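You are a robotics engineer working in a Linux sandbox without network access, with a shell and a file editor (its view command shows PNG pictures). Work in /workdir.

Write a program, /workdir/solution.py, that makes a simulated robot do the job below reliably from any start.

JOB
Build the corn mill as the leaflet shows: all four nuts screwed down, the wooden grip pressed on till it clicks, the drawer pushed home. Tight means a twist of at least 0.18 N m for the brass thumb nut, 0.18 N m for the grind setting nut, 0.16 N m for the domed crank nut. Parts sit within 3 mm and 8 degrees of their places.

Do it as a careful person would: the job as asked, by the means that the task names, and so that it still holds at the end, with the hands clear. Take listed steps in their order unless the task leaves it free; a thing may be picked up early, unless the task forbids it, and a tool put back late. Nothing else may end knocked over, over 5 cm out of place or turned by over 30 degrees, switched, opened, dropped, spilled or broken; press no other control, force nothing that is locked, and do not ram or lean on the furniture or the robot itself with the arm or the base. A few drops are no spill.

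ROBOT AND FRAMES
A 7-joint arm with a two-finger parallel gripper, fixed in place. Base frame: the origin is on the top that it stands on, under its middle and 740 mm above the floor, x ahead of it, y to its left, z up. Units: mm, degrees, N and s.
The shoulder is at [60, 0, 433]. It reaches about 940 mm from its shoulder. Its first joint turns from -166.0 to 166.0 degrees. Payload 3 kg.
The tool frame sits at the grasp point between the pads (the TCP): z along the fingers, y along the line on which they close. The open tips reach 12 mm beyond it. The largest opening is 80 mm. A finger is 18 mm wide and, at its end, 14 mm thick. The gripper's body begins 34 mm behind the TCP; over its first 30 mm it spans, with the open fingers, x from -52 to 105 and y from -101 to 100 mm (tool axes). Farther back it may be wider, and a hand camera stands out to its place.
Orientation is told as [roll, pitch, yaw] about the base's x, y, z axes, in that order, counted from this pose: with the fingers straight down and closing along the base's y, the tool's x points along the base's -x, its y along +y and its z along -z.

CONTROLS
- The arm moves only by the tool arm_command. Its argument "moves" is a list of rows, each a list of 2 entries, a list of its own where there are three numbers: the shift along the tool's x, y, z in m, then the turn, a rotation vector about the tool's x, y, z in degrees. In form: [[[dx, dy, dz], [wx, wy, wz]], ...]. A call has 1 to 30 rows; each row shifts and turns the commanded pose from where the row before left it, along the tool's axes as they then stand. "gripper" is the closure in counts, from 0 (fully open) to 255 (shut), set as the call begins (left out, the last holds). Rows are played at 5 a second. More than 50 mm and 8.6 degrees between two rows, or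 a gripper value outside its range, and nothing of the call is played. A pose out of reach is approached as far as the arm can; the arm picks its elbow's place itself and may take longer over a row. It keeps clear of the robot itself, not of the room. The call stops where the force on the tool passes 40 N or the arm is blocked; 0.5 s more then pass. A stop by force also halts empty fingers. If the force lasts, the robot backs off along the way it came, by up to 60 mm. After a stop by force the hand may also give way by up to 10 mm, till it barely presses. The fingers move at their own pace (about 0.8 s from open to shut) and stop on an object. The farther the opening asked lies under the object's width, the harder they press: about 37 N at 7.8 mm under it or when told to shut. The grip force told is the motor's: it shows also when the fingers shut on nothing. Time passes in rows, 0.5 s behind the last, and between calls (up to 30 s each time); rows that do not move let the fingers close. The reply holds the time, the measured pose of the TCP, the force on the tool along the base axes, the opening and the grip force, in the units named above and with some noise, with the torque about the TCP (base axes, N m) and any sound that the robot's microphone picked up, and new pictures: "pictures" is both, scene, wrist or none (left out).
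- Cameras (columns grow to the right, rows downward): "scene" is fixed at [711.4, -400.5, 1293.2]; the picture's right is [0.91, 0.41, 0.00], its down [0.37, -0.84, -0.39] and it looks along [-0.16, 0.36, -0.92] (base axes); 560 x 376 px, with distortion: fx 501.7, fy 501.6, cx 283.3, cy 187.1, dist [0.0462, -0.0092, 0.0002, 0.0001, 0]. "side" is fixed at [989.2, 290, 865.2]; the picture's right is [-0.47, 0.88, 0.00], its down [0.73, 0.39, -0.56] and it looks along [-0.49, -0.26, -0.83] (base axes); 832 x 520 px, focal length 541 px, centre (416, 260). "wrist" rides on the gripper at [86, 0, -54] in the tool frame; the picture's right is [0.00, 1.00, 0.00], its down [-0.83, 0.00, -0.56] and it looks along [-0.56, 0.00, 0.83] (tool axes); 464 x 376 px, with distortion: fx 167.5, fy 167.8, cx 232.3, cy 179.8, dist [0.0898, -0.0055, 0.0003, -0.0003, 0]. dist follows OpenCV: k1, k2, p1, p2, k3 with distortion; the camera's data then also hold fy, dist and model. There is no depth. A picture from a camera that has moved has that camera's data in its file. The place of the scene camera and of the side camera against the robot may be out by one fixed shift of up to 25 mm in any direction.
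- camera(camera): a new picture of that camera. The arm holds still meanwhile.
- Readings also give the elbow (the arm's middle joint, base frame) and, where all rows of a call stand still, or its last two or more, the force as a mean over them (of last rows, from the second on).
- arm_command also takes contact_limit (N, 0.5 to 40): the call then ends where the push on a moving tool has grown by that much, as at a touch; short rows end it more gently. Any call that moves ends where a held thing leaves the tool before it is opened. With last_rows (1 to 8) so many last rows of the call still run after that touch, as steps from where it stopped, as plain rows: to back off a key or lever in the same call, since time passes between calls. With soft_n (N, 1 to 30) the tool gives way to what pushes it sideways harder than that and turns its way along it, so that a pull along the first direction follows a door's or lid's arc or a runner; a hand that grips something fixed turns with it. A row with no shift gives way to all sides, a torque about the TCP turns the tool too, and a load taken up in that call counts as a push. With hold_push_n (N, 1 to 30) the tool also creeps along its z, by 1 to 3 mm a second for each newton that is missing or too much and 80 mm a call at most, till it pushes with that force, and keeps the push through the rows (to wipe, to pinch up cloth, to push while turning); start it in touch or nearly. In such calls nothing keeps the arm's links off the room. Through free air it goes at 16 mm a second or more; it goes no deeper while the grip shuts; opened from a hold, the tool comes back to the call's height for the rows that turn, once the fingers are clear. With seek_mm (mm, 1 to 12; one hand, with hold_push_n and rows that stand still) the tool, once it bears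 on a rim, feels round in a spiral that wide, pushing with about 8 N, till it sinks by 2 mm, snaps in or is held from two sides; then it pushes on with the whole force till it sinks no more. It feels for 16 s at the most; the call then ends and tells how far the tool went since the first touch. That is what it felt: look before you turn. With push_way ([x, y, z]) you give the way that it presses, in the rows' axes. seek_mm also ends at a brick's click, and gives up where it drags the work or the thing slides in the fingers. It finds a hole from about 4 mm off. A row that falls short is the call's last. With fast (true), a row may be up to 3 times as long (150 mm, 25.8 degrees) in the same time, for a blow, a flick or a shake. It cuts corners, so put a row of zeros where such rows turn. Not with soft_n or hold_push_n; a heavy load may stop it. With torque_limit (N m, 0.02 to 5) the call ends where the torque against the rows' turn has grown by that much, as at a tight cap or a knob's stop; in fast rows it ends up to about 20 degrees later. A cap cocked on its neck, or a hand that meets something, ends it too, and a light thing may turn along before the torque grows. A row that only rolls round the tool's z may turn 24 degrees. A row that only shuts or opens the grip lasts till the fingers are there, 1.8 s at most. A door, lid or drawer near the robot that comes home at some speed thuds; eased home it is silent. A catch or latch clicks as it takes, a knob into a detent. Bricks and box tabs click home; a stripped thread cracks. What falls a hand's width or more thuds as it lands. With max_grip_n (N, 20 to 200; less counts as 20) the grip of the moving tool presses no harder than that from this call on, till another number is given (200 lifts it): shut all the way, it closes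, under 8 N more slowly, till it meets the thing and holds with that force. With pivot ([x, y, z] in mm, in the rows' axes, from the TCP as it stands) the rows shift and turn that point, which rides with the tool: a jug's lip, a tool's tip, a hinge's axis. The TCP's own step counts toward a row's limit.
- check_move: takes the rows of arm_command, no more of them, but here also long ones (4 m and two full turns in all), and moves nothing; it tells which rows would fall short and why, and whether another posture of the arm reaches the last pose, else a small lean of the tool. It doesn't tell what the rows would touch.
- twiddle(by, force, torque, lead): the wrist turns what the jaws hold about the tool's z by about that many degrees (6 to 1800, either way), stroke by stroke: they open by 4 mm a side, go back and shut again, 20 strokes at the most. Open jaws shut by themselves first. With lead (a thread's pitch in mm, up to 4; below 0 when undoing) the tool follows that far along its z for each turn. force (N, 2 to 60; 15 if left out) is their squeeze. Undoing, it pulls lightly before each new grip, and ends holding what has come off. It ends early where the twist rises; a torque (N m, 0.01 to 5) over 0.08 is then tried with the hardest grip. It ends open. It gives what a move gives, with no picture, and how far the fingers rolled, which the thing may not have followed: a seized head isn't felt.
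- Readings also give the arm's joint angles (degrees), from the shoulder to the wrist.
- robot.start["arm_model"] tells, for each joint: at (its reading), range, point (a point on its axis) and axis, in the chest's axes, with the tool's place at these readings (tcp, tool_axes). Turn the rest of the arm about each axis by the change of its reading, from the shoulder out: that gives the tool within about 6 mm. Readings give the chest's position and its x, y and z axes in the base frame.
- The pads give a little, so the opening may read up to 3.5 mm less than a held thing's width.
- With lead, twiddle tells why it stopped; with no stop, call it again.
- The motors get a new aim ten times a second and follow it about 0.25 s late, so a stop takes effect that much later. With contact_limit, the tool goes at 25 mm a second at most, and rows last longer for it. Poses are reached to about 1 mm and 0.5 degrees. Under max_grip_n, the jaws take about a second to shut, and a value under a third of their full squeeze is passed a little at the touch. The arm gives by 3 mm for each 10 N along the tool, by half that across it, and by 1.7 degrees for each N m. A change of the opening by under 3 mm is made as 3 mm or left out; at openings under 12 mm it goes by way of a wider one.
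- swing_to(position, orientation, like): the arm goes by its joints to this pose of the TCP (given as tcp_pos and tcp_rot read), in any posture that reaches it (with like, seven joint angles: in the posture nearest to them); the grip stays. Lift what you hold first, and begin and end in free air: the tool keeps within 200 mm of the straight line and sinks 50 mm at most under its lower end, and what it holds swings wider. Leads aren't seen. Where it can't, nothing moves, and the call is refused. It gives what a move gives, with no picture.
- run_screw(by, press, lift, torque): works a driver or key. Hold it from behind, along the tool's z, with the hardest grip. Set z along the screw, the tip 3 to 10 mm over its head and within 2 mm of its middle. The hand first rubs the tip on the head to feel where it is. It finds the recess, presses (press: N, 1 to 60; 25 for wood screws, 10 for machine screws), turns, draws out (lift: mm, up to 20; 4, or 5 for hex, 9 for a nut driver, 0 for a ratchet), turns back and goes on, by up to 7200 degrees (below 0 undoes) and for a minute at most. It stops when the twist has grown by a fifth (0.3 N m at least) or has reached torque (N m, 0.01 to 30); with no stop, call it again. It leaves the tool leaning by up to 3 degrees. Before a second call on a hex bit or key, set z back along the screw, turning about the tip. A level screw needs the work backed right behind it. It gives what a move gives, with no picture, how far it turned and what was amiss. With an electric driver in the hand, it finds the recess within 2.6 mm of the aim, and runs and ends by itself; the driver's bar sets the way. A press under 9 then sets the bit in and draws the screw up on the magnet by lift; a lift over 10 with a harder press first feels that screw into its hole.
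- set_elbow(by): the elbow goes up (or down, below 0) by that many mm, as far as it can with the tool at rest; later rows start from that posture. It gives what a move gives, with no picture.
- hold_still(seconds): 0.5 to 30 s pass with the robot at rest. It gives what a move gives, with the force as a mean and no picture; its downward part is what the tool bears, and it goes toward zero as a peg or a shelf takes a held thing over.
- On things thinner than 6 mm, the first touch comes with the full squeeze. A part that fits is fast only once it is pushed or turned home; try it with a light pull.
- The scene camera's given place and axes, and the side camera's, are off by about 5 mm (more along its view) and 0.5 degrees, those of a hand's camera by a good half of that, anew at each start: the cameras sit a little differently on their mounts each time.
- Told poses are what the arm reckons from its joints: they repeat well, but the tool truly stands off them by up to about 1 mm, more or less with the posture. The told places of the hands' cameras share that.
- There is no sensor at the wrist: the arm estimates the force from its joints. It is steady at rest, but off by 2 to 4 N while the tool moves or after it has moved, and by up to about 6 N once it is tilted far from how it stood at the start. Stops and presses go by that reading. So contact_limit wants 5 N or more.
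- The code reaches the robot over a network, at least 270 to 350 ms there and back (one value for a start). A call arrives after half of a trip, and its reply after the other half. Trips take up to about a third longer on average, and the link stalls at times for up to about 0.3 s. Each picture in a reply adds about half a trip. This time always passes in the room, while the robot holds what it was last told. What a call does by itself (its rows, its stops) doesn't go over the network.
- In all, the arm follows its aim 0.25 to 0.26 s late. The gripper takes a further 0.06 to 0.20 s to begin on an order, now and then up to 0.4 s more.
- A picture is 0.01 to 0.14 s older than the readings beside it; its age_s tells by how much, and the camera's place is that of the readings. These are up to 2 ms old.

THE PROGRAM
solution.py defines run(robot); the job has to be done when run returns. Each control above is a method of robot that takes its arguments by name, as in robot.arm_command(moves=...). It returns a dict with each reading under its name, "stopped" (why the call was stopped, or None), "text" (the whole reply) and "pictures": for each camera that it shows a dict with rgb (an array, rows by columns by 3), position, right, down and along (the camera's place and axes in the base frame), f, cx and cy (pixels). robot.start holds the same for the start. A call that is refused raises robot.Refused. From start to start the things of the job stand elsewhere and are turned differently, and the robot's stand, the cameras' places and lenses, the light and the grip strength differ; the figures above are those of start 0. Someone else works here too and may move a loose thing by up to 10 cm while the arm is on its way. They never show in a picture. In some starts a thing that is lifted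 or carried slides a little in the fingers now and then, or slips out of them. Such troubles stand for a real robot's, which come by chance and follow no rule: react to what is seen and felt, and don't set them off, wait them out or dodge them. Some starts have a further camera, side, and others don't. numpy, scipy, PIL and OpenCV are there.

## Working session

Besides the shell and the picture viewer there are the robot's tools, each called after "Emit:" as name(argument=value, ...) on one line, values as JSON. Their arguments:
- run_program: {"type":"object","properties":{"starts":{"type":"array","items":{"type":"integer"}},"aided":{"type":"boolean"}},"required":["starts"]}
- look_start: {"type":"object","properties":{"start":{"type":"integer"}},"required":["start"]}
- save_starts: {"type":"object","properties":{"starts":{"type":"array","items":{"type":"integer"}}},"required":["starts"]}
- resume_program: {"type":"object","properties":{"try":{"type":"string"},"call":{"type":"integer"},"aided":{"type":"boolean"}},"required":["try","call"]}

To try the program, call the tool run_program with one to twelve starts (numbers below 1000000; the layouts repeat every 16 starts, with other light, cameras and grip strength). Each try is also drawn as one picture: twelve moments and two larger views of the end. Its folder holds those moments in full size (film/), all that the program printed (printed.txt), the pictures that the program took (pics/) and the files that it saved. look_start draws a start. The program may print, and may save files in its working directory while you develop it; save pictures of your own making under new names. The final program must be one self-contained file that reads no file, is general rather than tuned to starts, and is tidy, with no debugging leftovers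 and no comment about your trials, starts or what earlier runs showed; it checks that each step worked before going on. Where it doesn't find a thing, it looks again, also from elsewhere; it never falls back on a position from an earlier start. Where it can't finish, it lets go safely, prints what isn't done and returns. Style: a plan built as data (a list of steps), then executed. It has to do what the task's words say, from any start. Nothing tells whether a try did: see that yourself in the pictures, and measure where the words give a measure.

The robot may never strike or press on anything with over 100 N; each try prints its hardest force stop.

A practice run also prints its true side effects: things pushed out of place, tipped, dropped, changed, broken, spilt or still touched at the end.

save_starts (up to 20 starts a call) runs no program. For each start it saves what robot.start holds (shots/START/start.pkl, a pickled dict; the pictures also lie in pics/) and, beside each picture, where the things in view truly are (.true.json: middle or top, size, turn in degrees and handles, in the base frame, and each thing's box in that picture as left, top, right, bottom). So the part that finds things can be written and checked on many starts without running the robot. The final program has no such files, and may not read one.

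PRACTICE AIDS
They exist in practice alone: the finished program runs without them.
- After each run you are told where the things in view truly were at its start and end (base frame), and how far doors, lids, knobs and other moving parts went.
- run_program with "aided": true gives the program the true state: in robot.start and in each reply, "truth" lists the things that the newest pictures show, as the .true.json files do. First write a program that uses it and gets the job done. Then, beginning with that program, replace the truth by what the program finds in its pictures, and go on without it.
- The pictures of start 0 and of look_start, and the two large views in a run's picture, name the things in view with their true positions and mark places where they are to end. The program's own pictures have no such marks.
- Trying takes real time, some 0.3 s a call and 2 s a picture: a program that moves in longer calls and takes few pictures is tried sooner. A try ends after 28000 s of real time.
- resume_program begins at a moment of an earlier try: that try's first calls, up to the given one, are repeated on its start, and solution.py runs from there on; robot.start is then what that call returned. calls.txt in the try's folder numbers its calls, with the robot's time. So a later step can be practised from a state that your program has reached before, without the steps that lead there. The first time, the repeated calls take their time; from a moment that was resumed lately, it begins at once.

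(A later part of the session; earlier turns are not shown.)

Emit:
run_program(starts=[500,501,502,503,504,505,506,507,508,509,510,511])

```text
start 500: the program ran to its end; ended at 2583 s after 904 calls; force stops 0; side effects: none; picture: runs/029_start500/film.png
truly, at the start (base frame, mm): corn mill body middle [575.0, -122.0, 96.0], turned -175.0 degrees; meal drawer middle [895.0, -40.0, 31.0], turned 177.0 degrees; burr spring middle [389.0, -35.0, 16.0], turned 178.0 degrees; ring burr middle [772.0, -10.0, 20.0], turned 177.0 degrees; cone burr middle [386.0, -150.0, 35.0], turned 178.0 degrees; mill hopper middle [833.0, -169.0, 35.0], turned 177.0 degrees; mill crank middle [318.0, 32.0, 32.0], turned 178.0 degrees; brass thumb nut middle [319.0, -33.0, 16.0], turned 178.0 degrees; brass thumb nut middle [249.0, -31.0, 16.0], turned 178.0 degrees; grind setting nut middle [316.0, -138.0, 16.0], turned 178.0 degrees; domed crank nut middle [768.0, -80.0, 19.0], turned 177.0 degrees; wooden crank grip middle [246.0, -136.0, 27.0], turned 178.0 degrees; corn mill leaflet middle [615.0, -380.0, 133.0], turned -179.0 degrees; mill crank board middle [318.0, -68.0, 9.0], turned 178.0 degrees; green hose plug middle [111.0, -174.0, 16.0], turned -78.0 degrees
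truly, at the end (base frame, mm): corn mill body middle [576.0, -122.0, 96.0], turned -175.0 degrees; meal drawer middle [575.0, -106.0, 35.0], turned -175.0 degrees; burr spring middle [576.0, -127.0, 88.0], turned -165.0 degrees; ring burr middle [576.0, -127.0, 92.0], turned -175.0 degrees; cone burr middle [576.0, -127.0, 123.0], turned -180.0 degrees; mill hopper middle [577.0, -127.0, 125.0], turned -174.0 degrees; mill crank middle [318.0, 32.0, 32.0], turned 178.0 degrees; brass thumb nut middle [493.0, -134.0, 117.0], turned 170.0 degrees; brass thumb nut middle [659.0, -119.0, 117.0], turned 46.0 degrees; grind setting nut middle [465.0, -158.0, 11.0], turned -164.0 degrees; domed crank nut middle [768.0, -80.0, 19.0], turned 177.0 degrees; wooden crank grip middle [246.0, -136.0, 27.0], turned 178.0 degrees; corn mill leaflet middle [615.0, -380.0, 133.0], turned -179.0 degrees; mill crank board middle [318.0, -68.0, 9.0], turned 178.0 degrees
set the grind nut on the spindle: the grind nut slipped out
set the grind nut on the spindle: the grind nut lies where the hand cannot get at it
set the grind nut on the spindle: the grind nut lies where the hand cannot get at it
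set the grind nut on the spindle: the grind nut lies where the hand cannot get at it
set the grind nut on the spindle: the grind nut lies where the hand cannot get at it
set the grind nut on the spindle: the grind nut lies where the hand cannot get at it
set the grind nut on the spindle: the grind nut lies where the hand cannot get at it
set the grind nut on the spindle: the grind nut lies where the hand cannot get at it
set the grind nut on the spindle: the grind nut lies where the hand cannot get at it
Not done: set the grind nut on the spindle; screw the grind nut down; put the crank on the square; set the domed nut on the spindle; screw the domed nut down; straighten the crank; set the grip on the crank's pin; press the grip on

start 501: the program ran to its end; ended at 1177 s after 504 calls; force stops 1, the hardest at 40 N; side effects: none; picture: runs/029_start501/film.png
truly, at the start (base frame, mm): corn mill body middle [574.0, -125.0, 96.0], turned -177.0 degrees; meal drawer middle [907.0, 13.0, 31.0], turned -177.0 degrees; burr spring middle [412.0, -17.0, 16.0], turned 180.0 degrees; ring burr middle [781.0, 30.0, 20.0], turned -177.0 degrees; cone burr middle [412.0, -132.0, 35.0], turned 180.0 degrees; mill hopper middle [859.0, -122.0, 35.0], turned -177.0 degrees; mill crank middle [339.0, 49.0, 32.0], turned 180.0 degrees; brass thumb nut middle [342.0, -16.0, 16.0], turned 180.0 degrees; brass thumb nut middle [272.0, -16.0, 16.0], turned 180.0 degrees; grind setting nut middle [342.0, -121.0, 16.0], turned 180.0 degrees; domed crank nut middle [785.0, -40.0, 19.0], turned -177.0 degrees; wooden crank grip middle [272.0, -121.0, 27.0], turned 180.0 degrees; corn mill leaflet middle [549.0, -349.0, 133.0], turned 180.0 degrees;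 mill crank board middle [342.0, -51.0, 9.0], turned 180.0 degrees; green hose plug middle [136.0, -169.0, 16.0], turned -75.0 degrees
truly, at the end (base frame, mm): corn mill body middle [574.0, -126.0, 96.0], turned -177.0 degrees; meal drawer middle [573.0, -109.0, 35.0], turned -177.0 degrees; burr spring middle [574.0, -131.0, 88.0], turned -147.0 degrees; ring burr middle [573.0, -131.0, 92.0], turned 123.0 degrees; cone burr middle [574.0, -130.0, 123.0], turned 176.0 degrees; mill hopper middle [575.0, -130.0, 125.0], turned -177.0 degrees; mill crank middle [577.0, -182.0, 182.0], turned -87.0 degrees; brass thumb nut middle [491.0, -135.0, 117.0], turned 168.0 degrees; brass thumb nut middle [657.0, -126.0, 117.0], turned -163.0 degrees; grind setting nut middle [574.0, -130.0, 157.0], turned 168.0 degrees; domed crank nut middle [574.0, -130.0, 189.0], turned 151.0 degrees; wooden crank grip middle [579.0, -235.0, 197.0], turned -147.0 degrees; corn mill leaflet middle [549.0, -349.0, 133.0], turned 180.0 degrees

start 502: the program ran to its end; ended at 1202 s after 501 calls; force stops 0; side effects: none; picture: runs/029_start502/film.png
truly, at the start (base frame, mm): corn mill body middle [583.0, -113.0, 96.0], turned -174.0 degrees; meal drawer middle [896.0, 13.0, 31.0], turned -180.0 degrees; burr spring middle [397.0, -17.0, 16.0], turned -180.0 degrees; ring burr middle [771.0, 36.0, 20.0], turned -180.0 degrees; cone burr middle [397.0, -132.0, 35.0], turned -180.0 degrees; mill hopper middle [842.0, -119.0, 35.0], turned -180.0 degrees; mill crank middle [323.0, 48.0, 32.0], turned -180.0 degrees; brass thumb nut middle [327.0, -17.0, 16.0], turned -180.0 degrees; brass thumb nut middle [257.0, -18.0, 16.0], turned -180.0 degrees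; grind setting nut middle [327.0, -122.0, 16.0], turned -180.0 degrees; domed crank nut middle [772.0, -34.0, 19.0], turned -180.0 degrees; wooden crank grip middle [257.0, -123.0, 27.0], turned -180.0 degrees
truly, at the end (base frame, mm): corn mill body middle [583.0, -112.0, 96.0], turned -174.0 degrees; meal drawer middle [582.0, -96.0, 35.0], turned -174.0 degrees; burr spring middle [585.0, -117.0, 88.0], turned -168.0 degrees; ring burr middle [584.0, -117.0, 92.0], turned 126.0 degrees; cone burr middle [583.0, -117.0, 123.0], turned -180.0 degrees; mill hopper middle [584.0, -117.0, 125.0], turned -174.0 degrees; mill crank middle [589.0, -168.0, 182.0], turned -85.0 degrees; brass thumb nut middle [501.0, -125.0, 117.0], turned 168.0 degrees; brass thumb nut middle [666.0, -109.0, 117.0], turned 19.0 degrees; grind setting nut middle [584.0, -117.0, 157.0], turned 165.0 degrees; domed crank nut middle [584.0, -117.0, 189.0], turned 118.0 degrees; wooden crank grip middle [593.0, -221.0, 197.0], turned -144.0 degrees; corn mill leaflet middle [544.0, -363.0, 133.0], turned -176.0 degrees

start 503: the program ran to its end; ended at 1207 s after 493 calls; force stops 0; side effects: none; picture: runs/029_start503/film.png
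truly, at the start (base frame, mm): corn mill body middle [589.0, -146.0, 96.0], turned -178.0 degrees; meal drawer middle [918.0, -19.0, 31.0], turned 176.0 degrees; burr spring middle [412.0, -26.0, 16.0], turned 179.0 degrees; ring burr middle [795.0, 13.0, 20.0], turned 176.0 degrees; cone burr middle [410.0, -140.0, 35.0], turned 179.0 degrees; mill hopper middle [854.0, -146.0, 35.0], turned 176.0 degrees; mill crank middle [340.0, 41.0, 32.0], turned 179.0 degrees; brass thumb nut middle [342.0, -24.0, 16.0], turned 179.0 degrees; brass thumb nut middle [272.0, -22.0, 16.0], turned 179.0 degrees; grind setting nut middle [340.0, -129.0, 16.0], turned 179.0 degrees; domed crank nut middle [790.0, -57.0, 19.0], turned 176.0 degrees; wooden crank grip middle [270.0, -127.0, 27.0], turned 179.0 degrees; corn mill leaflet middle [631.0, -376.0, 133.0], turned -178.0 degrees; mill crank board middle [342.0, -59.0, 9.0], turned 179.0 degrees
truly, at the end (base frame, mm): corn mill body middle [589.0, -145.0, 96.0], turned -178.0 degrees; meal drawer middle [589.0, -129.0, 35.0], turned -178.0 degrees; burr spring middle [590.0, -151.0, 88.0], turned -169.0 degrees; ring burr middle [589.0, -151.0, 92.0], turned 122.0 degrees; cone burr middle [589.0, -151.0, 123.0], turned 177.0 degrees; mill hopper middle [590.0, -151.0, 125.0], turned -178.0 degrees; mill crank middle [591.0, -202.0, 182.0], turned -89.0 degrees; brass thumb nut middle [506.0, -153.0, 117.0], turned 171.0 degrees; brass thumb nut middle [672.0, -147.0, 117.0], turned -166.0 degrees; grind setting nut middle [589.0, -150.0, 157.0], turned 163.0 degrees; domed crank nut middle [589.0, -150.0, 189.0], turned 109.0 degrees; wooden crank grip middle [592.0, -255.0, 197.0], turned -150.0 degrees; corn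 mill leaflet middle [631.0, -376.0, 133.0], turned -178.0 degrees

start 504: the program ran to its end; ended at 3629 s after 1263 calls; force stops 0; side effects: none; picture: runs/029_start504/film.png
truly, at the start (base frame, mm): corn mill body middle [579.0, -91.0, 96.0], turned -179.0 degrees; meal drawer middle [885.0, 31.0, 31.0], turned -176.0 degrees; burr spring middle [397.0, -7.0, 16.0], turned -176.0 degrees; ring burr middle [759.0, 46.0, 20.0], turned -176.0 degrees; cone burr middle [404.0, -122.0, 35.0], turned -176.0 degrees; mill hopper middle [839.0, -104.0, 35.0], turned -176.0 degrees; mill crank middle [319.0, 53.0, 32.0], turned -176.0 degrees; brass thumb nut middle [327.0, -11.0, 16.0], turned -176.0 degrees; brass thumb nut middle [257.0, -16.0, 16.0], turned -176.0 degrees; grind setting nut middle [333.0, -116.0, 16.0], turned -176.0 degrees; domed crank nut middle [764.0, -23.0, 19.0], turned -176.0 degrees; wooden crank grip middle [264.0, -121.0, 27.0], turned -176.0 degrees; mill crank board middle [329.0, -46.0, 9.0], turned -176.0 degrees
truly, at the end (base frame, mm): corn mill body middle [579.0, -91.0, 96.0], turned -179.0 degrees; meal drawer middle [579.0, -74.0, 35.0], turned -179.0 degrees; burr spring middle [580.0, -96.0, 88.0], turned -171.0 degrees; ring burr middle [759.0, 46.0, 20.0], turned -176.0 degrees; cone burr middle [404.0, -122.0, 35.0], turned -176.0 degrees; mill hopper middle [839.0, -104.0, 35.0], turned -176.0 degrees; mill crank middle [319.0, 53.0, 32.0], turned -176.0 degrees; brass thumb nut middle [327.0, -11.0, 16.0], turned -176.0 degrees; brass thumb nut middle [257.0, -16.0, 16.0], turned -176.0 degrees; grind setting nut middle [333.0, -116.0, 16.0], turned -176.0 degrees; domed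 crank nut middle [764.0, -23.0, 19.0], turned -176.0 degrees; wooden crank grip middle [264.0, -121.0, 27.0], turned -176.0 degrees; corn mill leaflet middle [562.0, -343.0, 133.0], turned -178.0 degrees; mill crank board middle [329.0, -46.0, 9.0], turned -176.0 degrees; mill hopper board middle [834.0, -34.0, 7.0], turned -176.0 degrees
slide the drawer in: the drawer is no longer where it was
put the spring on the spindle: the spring does not sit on its seat
put the spring on the spindle: the spring lies where the hand cannot get at it
put the spring on the spindle: the spring lies where the hand cannot get at it
put the spring on the spindle: the spring is not to be seen
put the spring on the spindle: the spring lies where the hand cannot get at it
put the spring on the spindle: the spring is no longer where it was
put the spring on the spindle: the spring is not to be seen
put the spring on the spindle: the spring is no longer where it was
put the spring on the spindle: the spring is not to be seen
Not done: put the spring on the spindle; put the ring burr in its socket; put the cone burr on the spindle; put the hopper on its studs; set the first thumb nut on its stud; screw the first thumb nut down; set the second thumb nut on its stud; screw the second thumb nut down; set the grind nut on the spindle; screw the grind nut down; put the crank on the square; set the domed nut on the spindle; screw the domed nut down; straighten the crank; set the grip on the crank's pin; press the grip on

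start 505: the program ran to its end; ended at 1247 s after 515 calls; force stops 0; side effects: none; picture: runs/029_start505/film.png
truly, at the start (base frame, mm): corn mill body middle [582.0, -116.0, 96.0], turned -171.0 degrees; meal drawer middle [910.0, -29.0, 31.0], turned 176.0 degrees; burr spring middle [411.0, -22.0, 16.0], turned 179.0 degrees; ring burr middle [787.0, 3.0, 20.0], turned 176.0 degrees; cone burr middle [410.0, -137.0, 35.0], turned 179.0 degrees; mill hopper middle [846.0, -157.0, 35.0], turned 176.0 degrees; mill crank middle [339.0, 44.0, 32.0], turned 179.0 degrees; brass thumb nut middle [341.0, -21.0, 16.0], turned 179.0 degrees; brass thumb nut middle [271.0, -20.0, 16.0], turned 179.0 degrees; grind setting nut middle [340.0, -126.0, 16.0], turned 179.0 degrees; domed crank nut middle [782.0, -67.0, 19.0], turned 176.0 degrees; wooden crank grip middle [270.0, -125.0, 27.0], turned 179.0 degrees; corn mill leaflet middle [556.0, -363.0, 133.0], turned 174.0 degrees; mill crank board middle [341.0, -56.0, 9.0], turned 179.0 degrees
truly, at the end (base frame, mm): corn mill body middle [580.0, -114.0, 96.0], turned -171.0 degrees; meal drawer middle [578.0, -98.0, 35.0], turned -171.0 degrees; burr spring middle [580.0, -120.0, 88.0], turned -142.0 degrees; ring burr middle [581.0, -119.0, 92.0], turned -171.0 degrees; cone burr middle [581.0, -120.0, 123.0], turned -178.0 degrees; mill hopper middle [582.0, -118.0, 125.0], turned -171.0 degrees; mill crank middle [590.0, -170.0, 182.0], turned -81.0 degrees; brass thumb nut middle [499.0, -133.0, 117.0], turned 171.0 degrees; brass thumb nut middle [663.0, -106.0, 117.0], turned -159.0 degrees; grind setting nut middle [581.0, -119.0, 157.0], turned 162.0 degrees; domed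 crank nut middle [581.0, -119.0, 189.0], turned 120.0 degrees; wooden crank grip middle [598.0, -222.0, 197.0], turned 156.0 degrees; corn mill leaflet middle [556.0, -363.0, 133.0], turned 174.0 degrees
set the grip on the crank's pin: the wooden grip is no longer where it was

start 506: the program ran to its end; ended at 1212 s after 500 calls; force stops 0; side effects: none; picture: runs/029_start506/film.png
truly, at the start (base frame, mm): corn mill body middle [266.0, -453.0, 96.0], turned 119.0 degrees; meal drawer middle [580.0, -606.0, 31.0], turned 132.0 degrees; burr spring middle [201.0, -259.0, 16.0], turned 135.0 degrees; ring burr middle [514.0, -497.0, 20.0], turned 132.0 degrees; cone burr middle [120.0, -341.0, 35.0], turned 135.0 degrees; mill hopper middle [446.0, -653.0, 35.0], turned 132.0 degrees; mill crank middle [195.0, -161.0, 32.0], turned 135.0 degrees; brass thumb nut middle [151.0, -210.0, 16.0], turned 135.0 degrees; brass thumb nut middle [102.0, -160.0, 16.0], turned 135.0 degrees; grind setting nut middle [77.0, -284.0, 16.0], turned 135.0 degrees; domed crank nut middle [462.0, -544.0, 19.0], turned 132.0 degrees; wooden crank grip middle [28.0, -235.0, 27.0], turned 135.0 degrees
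truly, at the end (base frame, mm): corn mill body middle [266.0, -452.0, 96.0], turned 120.0 degrees; meal drawer middle [280.0, -445.0, 35.0], turned 120.0 degrees; burr spring middle [262.0, -455.0, 88.0], turned 126.0 degrees; ring burr middle [261.0, -455.0, 92.0], turned 120.0 degrees; cone burr middle [261.0, -454.0, 123.0], turned 134.0 degrees; mill hopper middle [262.0, -454.0, 125.0], turned 120.0 degrees; mill crank middle [217.0, -480.0, 182.0], turned -151.0 degrees; brass thumb nut middle [221.0, -382.0, 117.0], turned 120.0 degrees; brass thumb nut middle [303.0, -527.0, 117.0], turned -156.0 degrees; grind setting nut middle [262.0, -455.0, 157.0], turned 171.0 degrees; domed crank nut middle [262.0, -455.0, 189.0], turned 66.0 degrees; wooden crank grip middle [171.0, -506.0, 197.0], turned 165.0 degrees; corn mill leaflet middle [130.0, -685.0, 133.0], turned 137.0 degrees

start 507: the program ran to its end; ended at 3493 s after 1287 calls; force stops 0; side effects: none; picture: runs/029_start507/film.png
truly, at the start (base frame, mm): corn mill body middle [596.0, -126.0, 96.0], turned 177.0 degrees; meal drawer middle [902.0, -5.0, 31.0], turned -180.0 degrees; burr spring middle [402.0, -34.0, 16.0], turned -180.0 degrees; ring burr middle [777.0, 17.0, 20.0], turned -180.0 degrees; cone burr middle [402.0, -149.0, 35.0], turned -180.0 degrees; mill hopper middle [847.0, -137.0, 35.0], turned -180.0 degrees; mill crank middle [328.0, 31.0, 32.0], turned -180.0 degrees; brass thumb nut middle [332.0, -34.0, 16.0], turned -180.0 degrees; brass thumb nut middle [262.0, -35.0, 16.0], turned -180.0 degrees; grind setting nut middle [332.0, -139.0, 16.0], turned -180.0 degrees; domed crank nut middle [777.0, -53.0, 19.0], turned -180.0 degrees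; wooden crank grip middle [262.0, -140.0, 27.0], turned -180.0 degrees
truly, at the end (base frame, mm): corn mill body middle [596.0, -126.0, 96.0], turned 177.0 degrees; meal drawer middle [597.0, -110.0, 35.0], turned 177.0 degrees; burr spring middle [402.0, -34.0, 16.0], turned -180.0 degrees; ring burr middle [777.0, 17.0, 20.0], turned -180.0 degrees; cone burr middle [402.0, -149.0, 35.0], turned -180.0 degrees; mill hopper middle [847.0, -137.0, 35.0], turned -180.0 degrees; mill crank middle [328.0, 31.0, 32.0], turned -180.0 degrees; brass thumb nut middle [332.0, -34.0, 16.0], turned -180.0 degrees; brass thumb nut middle [262.0, -35.0, 16.0], turned -180.0 degrees; grind setting nut middle [332.0, -139.0, 16.0], turned -180.0 degrees; domed crank nut middle [867.0, -45.0, 20.0], turned 19.0 degrees; wooden crank grip middle [262.0, -140.0, 27.0], turned -180.0 degrees; corn mill leaflet middle [633.0, -379.0, 133.0], turned -172.0 degrees; mill hopper board middle [847.0, -67.0, 7.0], turned -180.0 degrees
put the spring on the spindle: the spring is no longer where it was
put the spring on the spindle: the spring did not come between the jaws
put the spring on the spindle: the spring lies where the hand cannot get at it
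put the spring on the spindle: the spring lies where the hand cannot get at it
put the spring on the spindle: the spring lies where the hand cannot get at it
put the spring on the spindle: the spring did not come between the jaws
put the spring on the spindle: the spring lies where the hand cannot get at it
put the spring on the spindle: the spring did not come between the jaws
put the spring on the spindle: the spring did not come between the jaws
Not done: put the spring on the spindle; put the ring burr in its socket; put the cone burr on the spindle; put the hopper on its studs; set the first thumb nut on its stud; screw the first thumb nut down; set the second thumb nut on its stud; screw the second thumb nut down; set the grind nut on the spindle; screw the grind nut down; put the crank on the square; set the domed nut on the spindle; screw the domed nut down; straighten the crank; set the grip on the crank's pin; press the grip on

start 508: the program ran to its end; ended at 1318 s after 549 calls; force stops 0; side effects: none; picture: runs/029_start508/film.png
truly, at the start (base frame, mm): corn mill body middle [262.0, -520.0, 96.0], turned 147.0 degrees; meal drawer middle [552.0, -688.0, 31.0], turned 131.0 degrees; burr spring middle [205.0, -327.0, 16.0], turned 132.0 degrees; ring burr middle [488.0, -578.0, 20.0], turned 131.0 degrees; cone burr middle [119.0, -403.0, 35.0], turned 132.0 degrees; mill hopper middle [417.0, -733.0, 35.0], turned 131.0 degrees; mill crank middle [205.0, -229.0, 32.0], turned 132.0 degrees; brass thumb nut middle [158.0, -274.0, 16.0], turned 132.0 degrees; brass thumb nut middle [112.0, -222.0, 16.0], turned 132.0 degrees; grind setting nut middle [80.0, -344.0, 16.0], turned 132.0 degrees; domed crank nut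 middle [435.0, -624.0, 19.0], turned 131.0 degrees; wooden crank grip middle [33.0, -292.0, 27.0], turned 132.0 degrees; mill crank board middle [132.0, -298.0, 9.0], turned 132.0 degrees; corn mill leaflet middle [112.0, -713.0, 133.0], turned 127.0 degrees
truly, at the end (base frame, mm): corn mill body middle [263.0, -520.0, 96.0], turned 147.0 degrees; meal drawer middle [272.0, -506.0, 35.0], turned 147.0 degrees; burr spring middle [259.0, -524.0, 88.0], turned 127.0 degrees; ring burr middle [260.0, -524.0, 92.0], turned 147.0 degrees; cone burr middle [259.0, -524.0, 123.0], turned 129.0 degrees; mill hopper middle [261.0, -524.0, 125.0], turned 147.0 degrees; mill crank middle [232.0, -567.0, 182.0], turned -123.0 degrees; brass thumb nut middle [190.0, -479.0, 117.0], turned 114.0 degrees; brass thumb nut middle [329.0, -569.0, 117.0], turned 168.0 degrees; grind setting nut middle [260.0, -524.0, 157.0], turned 109.0 degrees; domed crank nut middle [260.0, -524.0, 189.0], turned 29.0 degrees; wooden crank grip middle [203.0, -612.0, 197.0], turned 159.0 degrees; corn mill leaflet middle [112.0, -713.0, 133.0], turned 127.0 degrees

start 509: the program ran to its end; ended at 1346 s after 546 calls; force stops 0; side effects: none; picture: runs/029_start509/film.png
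truly, at the start (base frame, mm): corn mill body middle [576.0, -117.0, 96.0], turned -164.0 degrees; meal drawer middle [878.0, 22.0, 31.0], turned -176.0 degrees; burr spring middle [389.0, -35.0, 16.0], turned -176.0 degrees; ring burr middle [752.0, 35.0, 20.0], turned -176.0 degrees; cone burr middle [397.0, -150.0, 35.0], turned -176.0 degrees; mill hopper middle [833.0, -114.0, 35.0], turned -176.0 degrees; mill crank middle [310.0, 24.0, 32.0], turned -176.0 degrees; brass thumb nut middle [319.0, -41.0, 16.0], turned -176.0 degrees; brass thumb nut middle [249.0, -46.0, 16.0], turned -176.0 degrees; grind setting nut middle [327.0, -145.0, 16.0], turned -176.0 degrees; domed crank nut middle [757.0, -34.0, 19.0], turned -176.0 degrees; wooden crank grip middle [257.0, -151.0, 27.0], turned -176.0 degrees
truly, at the end (base frame, mm): corn mill body middle [575.0, -116.0, 96.0], turned -164.0 degrees; meal drawer middle [570.0, -101.0, 35.0], turned -164.0 degrees; burr spring middle [577.0, -121.0, 88.0], turned -155.0 degrees; ring burr middle [576.0, -121.0, 92.0], turned -164.0 degrees; cone burr middle [577.0, -121.0, 123.0], turned -159.0 degrees; mill hopper middle [577.0, -120.0, 125.0], turned -164.0 degrees; mill crank middle [591.0, -170.0, 182.0], turned -74.0 degrees; brass thumb nut middle [497.0, -144.0, 117.0], turned -178.0 degrees; brass thumb nut middle [656.0, -98.0, 117.0], turned -142.0 degrees; grind setting nut middle [576.0, -121.0, 157.0], turned -179.0 degrees; domed crank nut middle [576.0, -121.0, 189.0], turned 131.0 degrees; wooden crank grip middle [605.0, -222.0, 197.0], turned -159.0 degrees; corn mill leaflet middle [656.0, -335.0, 133.0], turned -177.0 degrees
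slide the drawer in: the drawer slipped out
slide the drawer in: the drawer slipped out

start 510: the program ran to its end; ended at 1224 s after 519 calls; force stops 0; side effects: none; picture: runs/029_start510/film.png
truly, at the start (base frame, mm): corn mill body middle [555.0, -104.0, 96.0], turned 180.0 degrees; meal drawer middle [883.0, 20.0, 31.0], turned -180.0 degrees; burr spring middle [374.0, -27.0, 16.0], turned -175.0 degrees; ring burr middle [758.0, 43.0, 20.0], turned -180.0 degrees; cone burr middle [384.0, -142.0, 35.0], turned -175.0 degrees; mill hopper middle [828.0, -112.0, 35.0], turned -180.0 degrees; mill crank middle [296.0, 32.0, 32.0], turned -175.0 degrees; brass thumb nut middle [305.0, -33.0, 16.0], turned -175.0 degrees; brass thumb nut middle [235.0, -38.0, 16.0], turned -175.0 degrees; grind setting nut middle [313.0, -137.0, 16.0], turned -175.0 degrees; domed crank nut middle [758.0, -27.0, 19.0], turned -180.0 degrees; wooden crank grip middle [243.0, -143.0, 27.0], turned -175.0 degrees; corn mill leaflet middle [559.0, -334.0, 133.0], turned -176.0 degrees; mill crank board middle [307.0, -67.0, 9.0], turned -175.0 degrees; green hose plug middle [110.0, -210.0, 16.0], turned -71.0 degrees; green hose middle [104.0, -349.0, 12.0]
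truly, at the end (base frame, mm): corn mill body middle [556.0, -102.0, 96.0], turned -179.0 degrees; meal drawer middle [556.0, -86.0, 35.0], turned -179.0 degrees; burr spring middle [556.0, -107.0, 88.0], turned -171.0 degrees; ring burr middle [555.0, -107.0, 92.0], turned 120.0 degrees; cone burr middle [556.0, -108.0, 123.0], turned -176.0 degrees; mill hopper middle [556.0, -108.0, 125.0], turned -180.0 degrees; mill crank middle [556.0, -159.0, 182.0], turned -90.0 degrees; brass thumb nut middle [473.0, -108.0, 117.0], turned 169.0 degrees; brass thumb nut middle [639.0, -107.0, 117.0], turned 48.0 degrees; grind setting nut middle [556.0, -107.0, 157.0], turned -166.0 degrees; domed crank nut middle [556.0, -107.0, 189.0], turned 115.0 degrees; wooden crank grip middle [557.0, -212.0, 197.0], turned -145.0 degrees; corn mill leaflet middle [559.0, -334.0, 133.0], turned -176.0 degrees
put the ring burr in its socket: the ring burr is no longer where it was

start 511: the program ran to its end; ended at 1315 s after 517 calls; force stops 0; side effects: none; picture: runs/029_start511/film.png
truly, at the start (base frame, mm): corn mill body middle [574.0, -208.0, 96.0], turned -175.0 degrees; meal drawer middle [896.0, -93.0, 31.0], turned 177.0 degrees; burr spring middle [395.0, -69.0, 16.0], turned 176.0 degrees; ring burr middle [772.0, -63.0, 20.0], turned 177.0 degrees; cone burr middle [387.0, -184.0, 35.0], turned 176.0 degrees; mill hopper middle [834.0, -221.0, 35.0], turned 177.0 degrees; mill crank middle [326.0, 0.0, 32.0], turned 176.0 degrees; brass thumb nut middle [325.0, -65.0, 16.0], turned 176.0 degrees; brass thumb nut middle [255.0, -60.0, 16.0], turned 176.0 degrees; grind setting nut middle [318.0, -170.0, 16.0], turned 176.0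 degrees; domed crank nut middle [768.0, -133.0, 19.0], turned 177.0 degrees; wooden crank grip middle [248.0, -165.0, 27.0], turned 176.0 degrees; corn mill leaflet middle [547.0, -421.0, 133.0], turned 179.0 degrees; mill crank board middle [323.0, -100.0, 9.0], turned 176.0 degrees; green hose plug middle [107.0, -211.0, 16.0], turned -80.0 degrees
truly, at the end (base frame, mm): corn mill body middle [574.0, -206.0, 96.0], turned -175.0 degrees; meal drawer middle [573.0, -190.0, 35.0], turned -175.0 degrees; burr spring middle [574.0, -212.0, 88.0], turned -167.0 degrees; ring burr middle [575.0, -212.0, 92.0], turned 125.0 degrees; cone burr middle [574.0, -212.0, 123.0], turned 180.0 degrees; mill hopper middle [576.0, -210.0, 125.0], turned -175.0 degrees; mill crank middle [580.0, -262.0, 182.0], turned -85.0 degrees; brass thumb nut middle [492.0, -219.0, 117.0], turned 169.0 degrees; brass thumb nut middle [657.0, -204.0, 117.0], turned -170.0 degrees; grind setting nut middle [575.0, -211.0, 157.0], turned -176.0 degrees; domed crank nut middle [575.0, -211.0, 189.0], turned 116.0 degrees; wooden crank grip middle [585.0, -316.0, 197.0], turned -149.0 degrees; corn mill leaflet middle [547.0, -421.0, 133.0], turned 179.0 degrees
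```

```bash
cd /workdir; cat dev/cams.py; ls runs/029_start507 runs/029_start507/pics | head -20; sed -n 1,12p runs/029_start507/calls.txt | cut -c1-200
```

```text
import json,glob,os,sys
r,a,b=sys.argv[1],float(sys.argv[2]),float(sys.argv[3])
fs=sorted(glob.glob(f'/workdir/runs/{r}/pics/*_wrist.json'),key=lambda f:int(os.path.basename(f).split('_')[0]))
calls=[l.split() for l in open(f'/workdir/runs/{r}/calls.txt')]
cams=[c for c in calls if c[3]=='camera']
fs=dict(zip([c[0] for c in cams],fs[-len(cams):]))
t=0
for c in calls:
    if a<float(c[1])<b:
        if c[0] in fs:
            d=json.load(open(fs[c[0]])); print(f"\n[{c[0]} {c[1]}s pic {os.path.basename(fs[c[0]])[:3]}",[round(x) for x in d['position']],end='] ')
        else: print(f"{c[0]}:{c[3][:3]} {float(c[1])-t:.1f}",end=' ')
    t=float(c[1])
runs/029_start507:
calls.txt
film
film.png
pics
printed.txt
solution.py

runs/029_start507/pics:
000_scene.json
000_scene.png
000_side.json
000_side.png
000_wrist.json
000_wrist.png
003_wrist.json
003_wrist.png
005_wrist.json
005_wrist.png
008_wrist.json
1 5.4 s arm_command
2 5.7 s camera
3 9.6 s arm_command
4 9.9 s camera
5 13.8 s arm_command
6 14.1 s camera
7 17.7 s arm_command
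8 18.0 s camera
9 21.5 s arm_command
10 21.8 s camera
11 25.1 s arm_command
12 25.5 s camera
```

View /workdir/runs/029_start507/film.png

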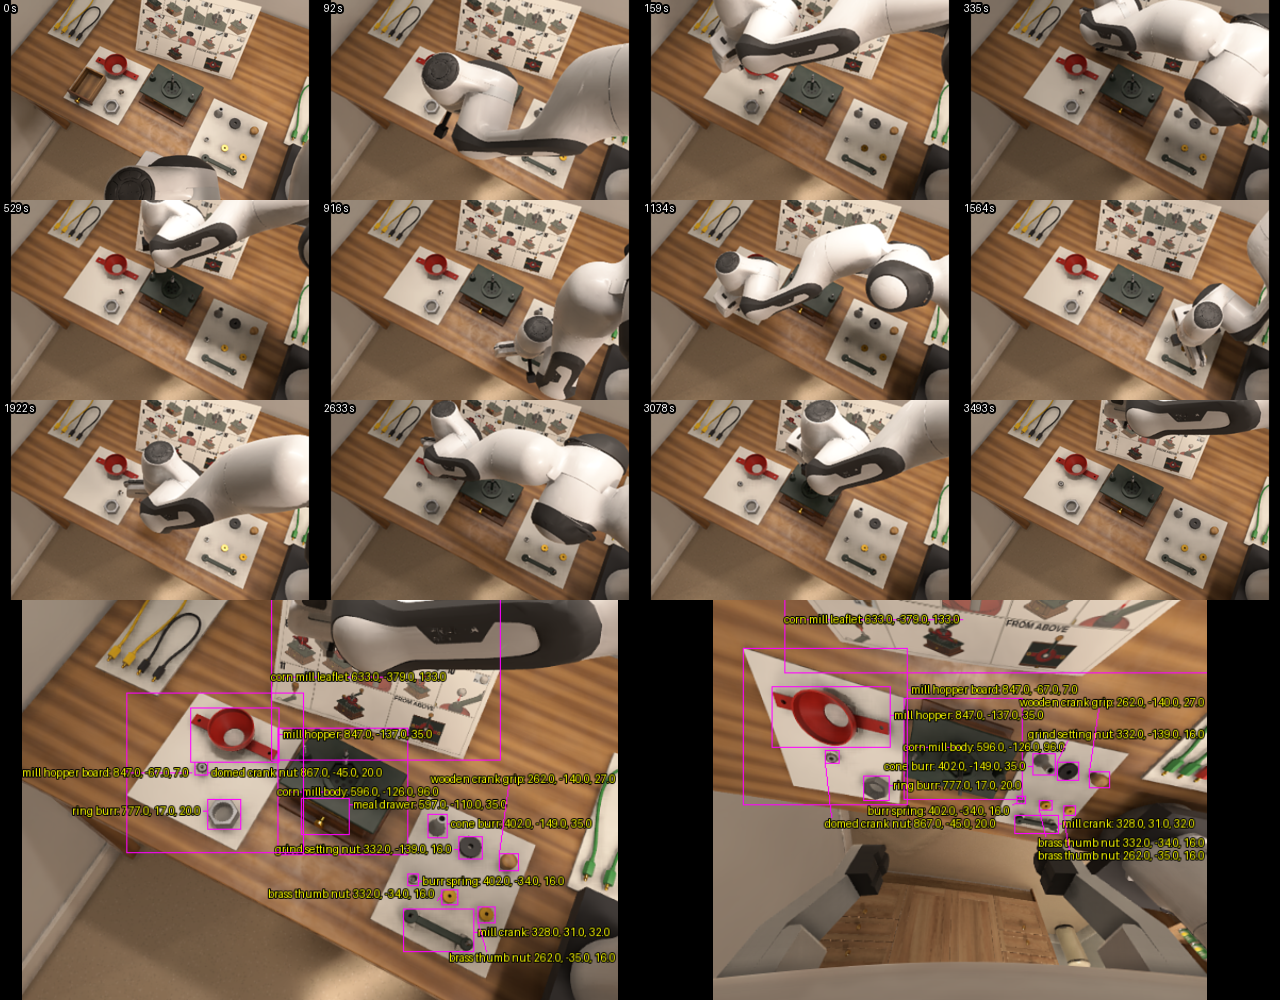

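```bash
cd /workdir && cat src/d_gfind.py | sed -n 1,24p; cat src/d_gfind.py | sed -n 42,138p; grep -n "^class View" -A62 src/a_core.py; cat runs/029_start507/pics/005_wrist.json | tr -d ' \n'; python3 dev/cams.py 029_start507 0 200 | cut -c1-120 | head -24
```

```text
# ---------------------------------------------------------------- searching pictures for a part

def likeness(kind, tint):
    return 1 / (1 + (((tint - kind.tint) / kind.tint_spread) ** 2).sum(axis=-1) / 6) ** 2


def probed(view, kind, place, image):
    """The image's values on the part, where the view shows it."""
    pixels, seen = view.sees(apply(place, [kind.probes]))
    return view.sample(pixels, image)[seen]


def showing(views, kind, place):
    """The views that show the part, the nearest first."""
    views = [view for view in views if view.sees(apply(place, kind.probes))[1].mean() > 0.5]
    return sorted(views, key=lambda view: view.distance(place))


def colour_match(views, kind, place):
    tints = [np.median(probed(view, kind, place, view.tint), axis=0) for view in showing(views, kind, place)]
    return float(likeness(kind, np.median(tints, axis=0))) if tints else 0.0


def best_first(pairs):
    return sorted(pairs, key=lambda pair: -pair[0])


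class Search:
    """Looks for parts in a square of the table, in all the given views at once."""

    def __init__(self, views, middle, half, cell=2.0, others=()):
        self.views, self.cell, self.others, self.layers = [view.mask(others) for view in views], cell, others, {}
        self.steps = cell * np.arange(fft.next_fast_len(int(2 * half / cell)))
        self.corner = np.array(middle[:2], float) - self.steps[-1] / 2
        x, y = np.meshgrid(*(2 * [np.linspace(-1, 1, len(self.steps))]))
        self.odds = np.clip(3.7 - 3 * np.hypot(x, y), 0, 1)
        relief = np.zeros(self.odds.shape)
        for shape, place in others:
            points = apply(place, shape.cloud)
            np.maximum.at(relief, self.cell_of(points), points[:, 2])
        self.relief = cv2.dilate(relief, np.ones((2 * int(6 / cell) + 1,) * 2))

    def cell_of(self, points):
        cells = np.round((points[..., :2] - self.corner) / self.cell).astype(int)
        return tuple(np.clip(cells, 0, len(self.steps) - 1).T[::-1])

    def layer(self, height):
        """The views laid onto a level plane: the edges' doubled angles (as a spectrum), the tints and the change."""
        if height not in self.layers:
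            x, y = np.meshgrid(self.corner[0] + self.steps, self.corner[1] + self.steps)
            grid = np.dstack([x, y, 0 * x + height])
            edges, tints, change, weights = 0j * x, 0 * grid, 0 * x, 0 * x + 1e-9
            for view in self.views:
                local, (pixels, seen) = apply(inverse(view.camera), grid), view.sees(grid)
                fineness = np.minimum(view.focal[0] / np.maximum(local[..., 2], 1), 1.0)
                steepness = np.clip((view.camera[2, 3] - height) / np.linalg.norm(local, axis=2), 0, 1)
                weight = seen * (fineness * steepness) ** 2
                edges += weight * edge_field(view.sample(pixels, view.logs))
                tints += weight[..., None] * view.sample(pixels, view.tint)
                change += weight * view.sample(pixels, view.change)
                weights += weight
            self.layers[height] = (fft.fft2(np.complex64(edges / (weights + 0.03))),
                                   np.float32(tints / weights[..., None]), np.float32(change / (weights + 0.03)))
        return self.layers[height]

    def pattern(self, places, values):
        image = np.zeros((len(self.steps),) * 2, np.complex64)
        cells = places / self.cell
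        np.add.at(image, (np.round(cells.imag).astype(int), np.round(cells.real).astype(int)), values)
        return np.conj(fft.fft2(image))

    def peaks(self, scores, count):
        rows, columns = np.nonzero((scores == cv2.dilate(scores, np.ones((5, 5)))) & (scores > 0))
        best = np.argsort(-scores[rows, columns])[:count]
        return zip(scores[rows, columns][best], self.corner + self.steps[np.c_[columns, rows][best]])

    def guesses(self, kind, rest, count):
        """Where the outline and the colour of a part that rests that way match best from above, as (score, place)."""
        eye = apply(inverse(rest), FAR * UP)
        points, tangents = kind.shape.edges(eye)
        keep = (np.abs(tangents @ rest[2, :3]) < 0.5) & ~kind.shape.hides(points, eye, -1.0)
        points, tangents, probes = apply(rest, points[keep]), tangents[keep] @ rest[:3, :3].T, apply(rest, kind.probes)
        places, normals, levels = points[:, :2] @ (1, 1j), tangents[:, :2] @ (1j, -1), 8 * np.round(points[:, 2] / 8)
        _, tints, change = self.layer(8 * np.round(probes[:, 2].mean() / 8))
        colours = fft.fft2(np.float32(likeness(kind, tints) + 1.5 * change))
        odds = self.odds * (np.abs(self.relief - kind.foot(rest)) < 19)
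        period = kind.period if abs(rest[2, 2]) > 0.99 else 360
        yaws = np.arange(0, period or 1, np.degrees(min(2.5 * self.cell / np.abs(places).max(), 0.4)))
        peaks, kept = [], []
        for yaw, turn in zip(yaws, np.exp(1j * np.radians(yaws))):
            spectrum = colours * self.pattern(probes[:, :2] @ (1, 1j) * turn, 0.4 / len(probes))
            for level in np.unique(levels):
                mine = levels == level
                spectrum += self.layer(level)[0] * self.pattern(places[mine] * turn,
                                                                (normals[mine] * turn) ** 2 / len(places))
            scores = cv2.GaussianBlur(fft.ifft2(spectrum).real, (0, 0), 0.7) * odds
            peaks += [(score, (spot, yaw)) for score, spot in self.peaks(scores, count)]
        for score, (spot, yaw) in best_first(peaks):
            if len(kept) < count and all(np.abs(spot - other).max() > 12 or abs(wrap(yaw - turn, period or 360)) >= 40
                                         for other, turn in kept):
                kept.append((spot, yaw))
                yield score, pose(*spot, 0, yaw) @ rest

    def weigh(self, kind, place, slack):
        """Fits a guess to the nearest views that show it; returns its merit and its place."""
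        views = showing(self.views, kind, place)[:4]
        if not views:
            return 0.0, place
        scale = max(1.0, views[0].focal[0] / views[0].distance(place))
        place, support, _ = fit(views, kind.shape, place, slack, np.array([4, 3, 2, 1.5]) * scale, self.others)
        looks = (0.3 + 0.7 * colour_match(views, kind, place)) * standing_out(views, kind, place)
        witnesses = (len(views) / min(len(self.views), 4)) ** 0.3
        return support * looks * witnesses * self.odds[self.cell_of(place[:3, 3])], place

    def find(self, kind, count):
        """(merit, place) pairs for a part that stands as it was laid out, the best first."""
        guesses = self.guesses(kind, pose(z=kind.laid_out), count)
        return best_first(self.weigh(kind, place, kind.slack(6)) for _, place in guesses)

258:class View:
259-    """A picture with its camera; a hand camera's view also knows where the tool stood."""
260-
261-    def __init__(self, picture, tool=None, opening=None):
262-        self.rgb = np.asarray(picture["rgb"])
263-        self.image = cv2.GaussianBlur(self.rgb.astype(np.float32), (0, 0), 0.6)
264-        axes = np.array([picture["right"], picture["down"], picture["along"]], float).T
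265-        self.told = np.eye(4)
266-        self.told[:3, :3] = Rotation.from_matrix(axes).as_matrix()
267-        self.told[:3, 3] = picture["position"]
268-        self.focal = np.array([picture["f"], picture.get("fy", picture["f"])])
269-        self.centre = np.array([picture["cx"], picture["cy"]])
270-        self.dist = np.array(picture.get("dist", np.zeros(5)), float)
271-        self.tool, self.opening = tool, opening
272-        self.camera = self.told
273-        self.depth = np.full(self.rgb.shape[:2], FAR)
274-        self.change = np.zeros(self.rgb.shape[:2], np.float32)
275-        darkest = self.image.min(axis=2)
276-        white = self.image[darkest >= np.percentile(darkest, 85)].mean(axis=0)
277-        self.tint = np.float32(np.log((self.image + 10) / (white + 10)) @ [[1, 0, 0], [-1, -1, 1], [0, 1, 0]])
278-
279-    @property
280-    def logs(self):
281-        return np.log(self.image + 25)
282-
283-    @cached_property
284-    def calm(self):
285-        """Near 1 where the picture is plain, near 0 on edges."""
286-        return 1 - np.abs(edge_field(self.logs))
287-
288-    def compare(self, earlier):
289-        """Notes how much each pixel has changed (0 to 1) since an earlier view from the same place."""
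290-        now, before = self.logs, earlier.logs
291-        now -= np.median(now - before, axis=(0, 1))
292-        beyond = np.maximum(now - cv2.dilate(before, None), cv2.erode(before, None) - now).clip(0).sum(axis=2)
293-        self.change = np.where(earlier.depth < FAR, 0.25, beyond ** 2 / (beyond ** 2 + 0.3 ** 2)).astype(np.float32)
294-        return self
295-
296-    def correct(self, mount):
297-        self.camera = self.told @ mount
298-        return self
299-
300-    def pixels(self, local):
301-        """The pixels of points given in the camera's own axes."""
302-        depth = np.maximum(local[..., 2], 1.0)
303-        x, y = np.clip(local[..., 0] / depth, -2, 2), np.clip(local[..., 1] / depth, -2, 2)
304-        k1, k2, p1, p2, k3 = self.dist
305-        r2 = x * x + y * y
306-        gain = 1 + r2 * (k1 + r2 * (k2 + r2 * k3))
307-        bent = np.stack([x * gain + 2 * p1 * x * y + p2 * (r2 + 2 * x * x),
308-                         y * gain + p1 * (r2 + 2 * y * y) + 2 * p2 * x * y], axis=-1)
309-        return bent * self.focal + self.centre
310-
311-    def project(self, points):
312-        return self.pixels(apply(inverse(self.camera), points))
313-
314-    def inside(self, pixels, border=3):
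315-        height, width = self.rgb.shape[:2]
316-        return ((pixels >= border) & (pixels <= (width - 1 - border, height - 1 - border))).all(axis=-1)
317-
318-    def sample(self, pixels, image=None):
319-        pixels = pixels.astype(np.float32)
320-        return cv2.remap(self.image if image is None else image, pixels[..., 0], pixels[..., 1],
{"position":[595.9,-43.4,279.0],"right":[0.9982,-0.0606,-0.0022],"down":[-0.0489,-0.8263,0.5612],"along":[-0.0358,-0.56,-0.8277],"f":167.5,"cx":232.3,"cy":179.8,"fy":167.8,"dist":[0.0898,-0.0055,0.0003,-0.0003,0],"model":"radial","age_s":0.117}1:arm 5.4 
[2 5.7s pic 003 [511, -104, 372]] 3:arm 3.9 
[4 9.9s pic 005 [596, -43, 279]] 5:arm 3.9 
[6 14.1s pic 008 [503, -125, 278]] 7:arm 3.6 
[8 18.0s pic 010 [577, -217, 278]] 9:arm 3.5 
[10 21.8s pic 013 [672, -158, 278]] 11:arm 3.3 
[12 25.5s pic 015 [529, -138, 283]] 13:arm 1.8 
[14 27.6s pic 018 [538, -17, 282]] 15:arm 6.2 
[16 34.2s pic 021 [664, -26, 284]] 17:arm 1.8 
[18 36.3s pic 023 [661, -113, 282]] 19:che 14.9 20:che 0.4 21:arm 5.4 
[22 57.4s pic 029 [830, 106, 166]] 23:arm 1.8 
[24 59.5s pic 031 [839, 104, 130]] 25:arm 3.3 26:arm 1.3 27:arm 1.6 28:arm 1.9 29:arm 4.3 
[30 72.2s pic 039 [570, 160, 161]] 31:arm 2.6 32:arm 1.4 
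[33 76.6s pic 042 [568, 125, 115]] 34:arm 2.3 35:arm 6.8 36:arm 1.5 37:arm 1.6 38:arm 3.0 39:arm 8.1 40:arm 1.3 41:arm 3
[47 119.7s pic 062 [633, 85, 297]] 48:che 2.0 49:che 0.4 50:arm 4.8 
[51 127.3s pic 067 [704, -8, 145]] 52:arm 1.7 53:arm 3.6 54:arm 2.1 55:arm 2.3 
[56 137.3s pic 073 [475, -33, 298]] 57:arm 4.6 
[58 142.2s pic 076 [742, 24, 137]] 59:arm 4.3 
[60 146.8s pic 078 [718, -115, 138]] 61:arm 4.2 
[62 151.4s pic 081 [858, -88, 137]] 63:arm 8.0 64:arm 6.9 65:arm 1.9 
[66 168.5s pic 087 [596, -45, 278]] 67:arm 3.7 
[68 172.5s pic 089 [503, -126, 278]] 69:arm 3.6 
[70 176.5s pic 091 [576, -216, 278]] 71:arm 3.4 
[72 180.2s pic 094 [673, -158, 279]] 73:arm 2.1 
```

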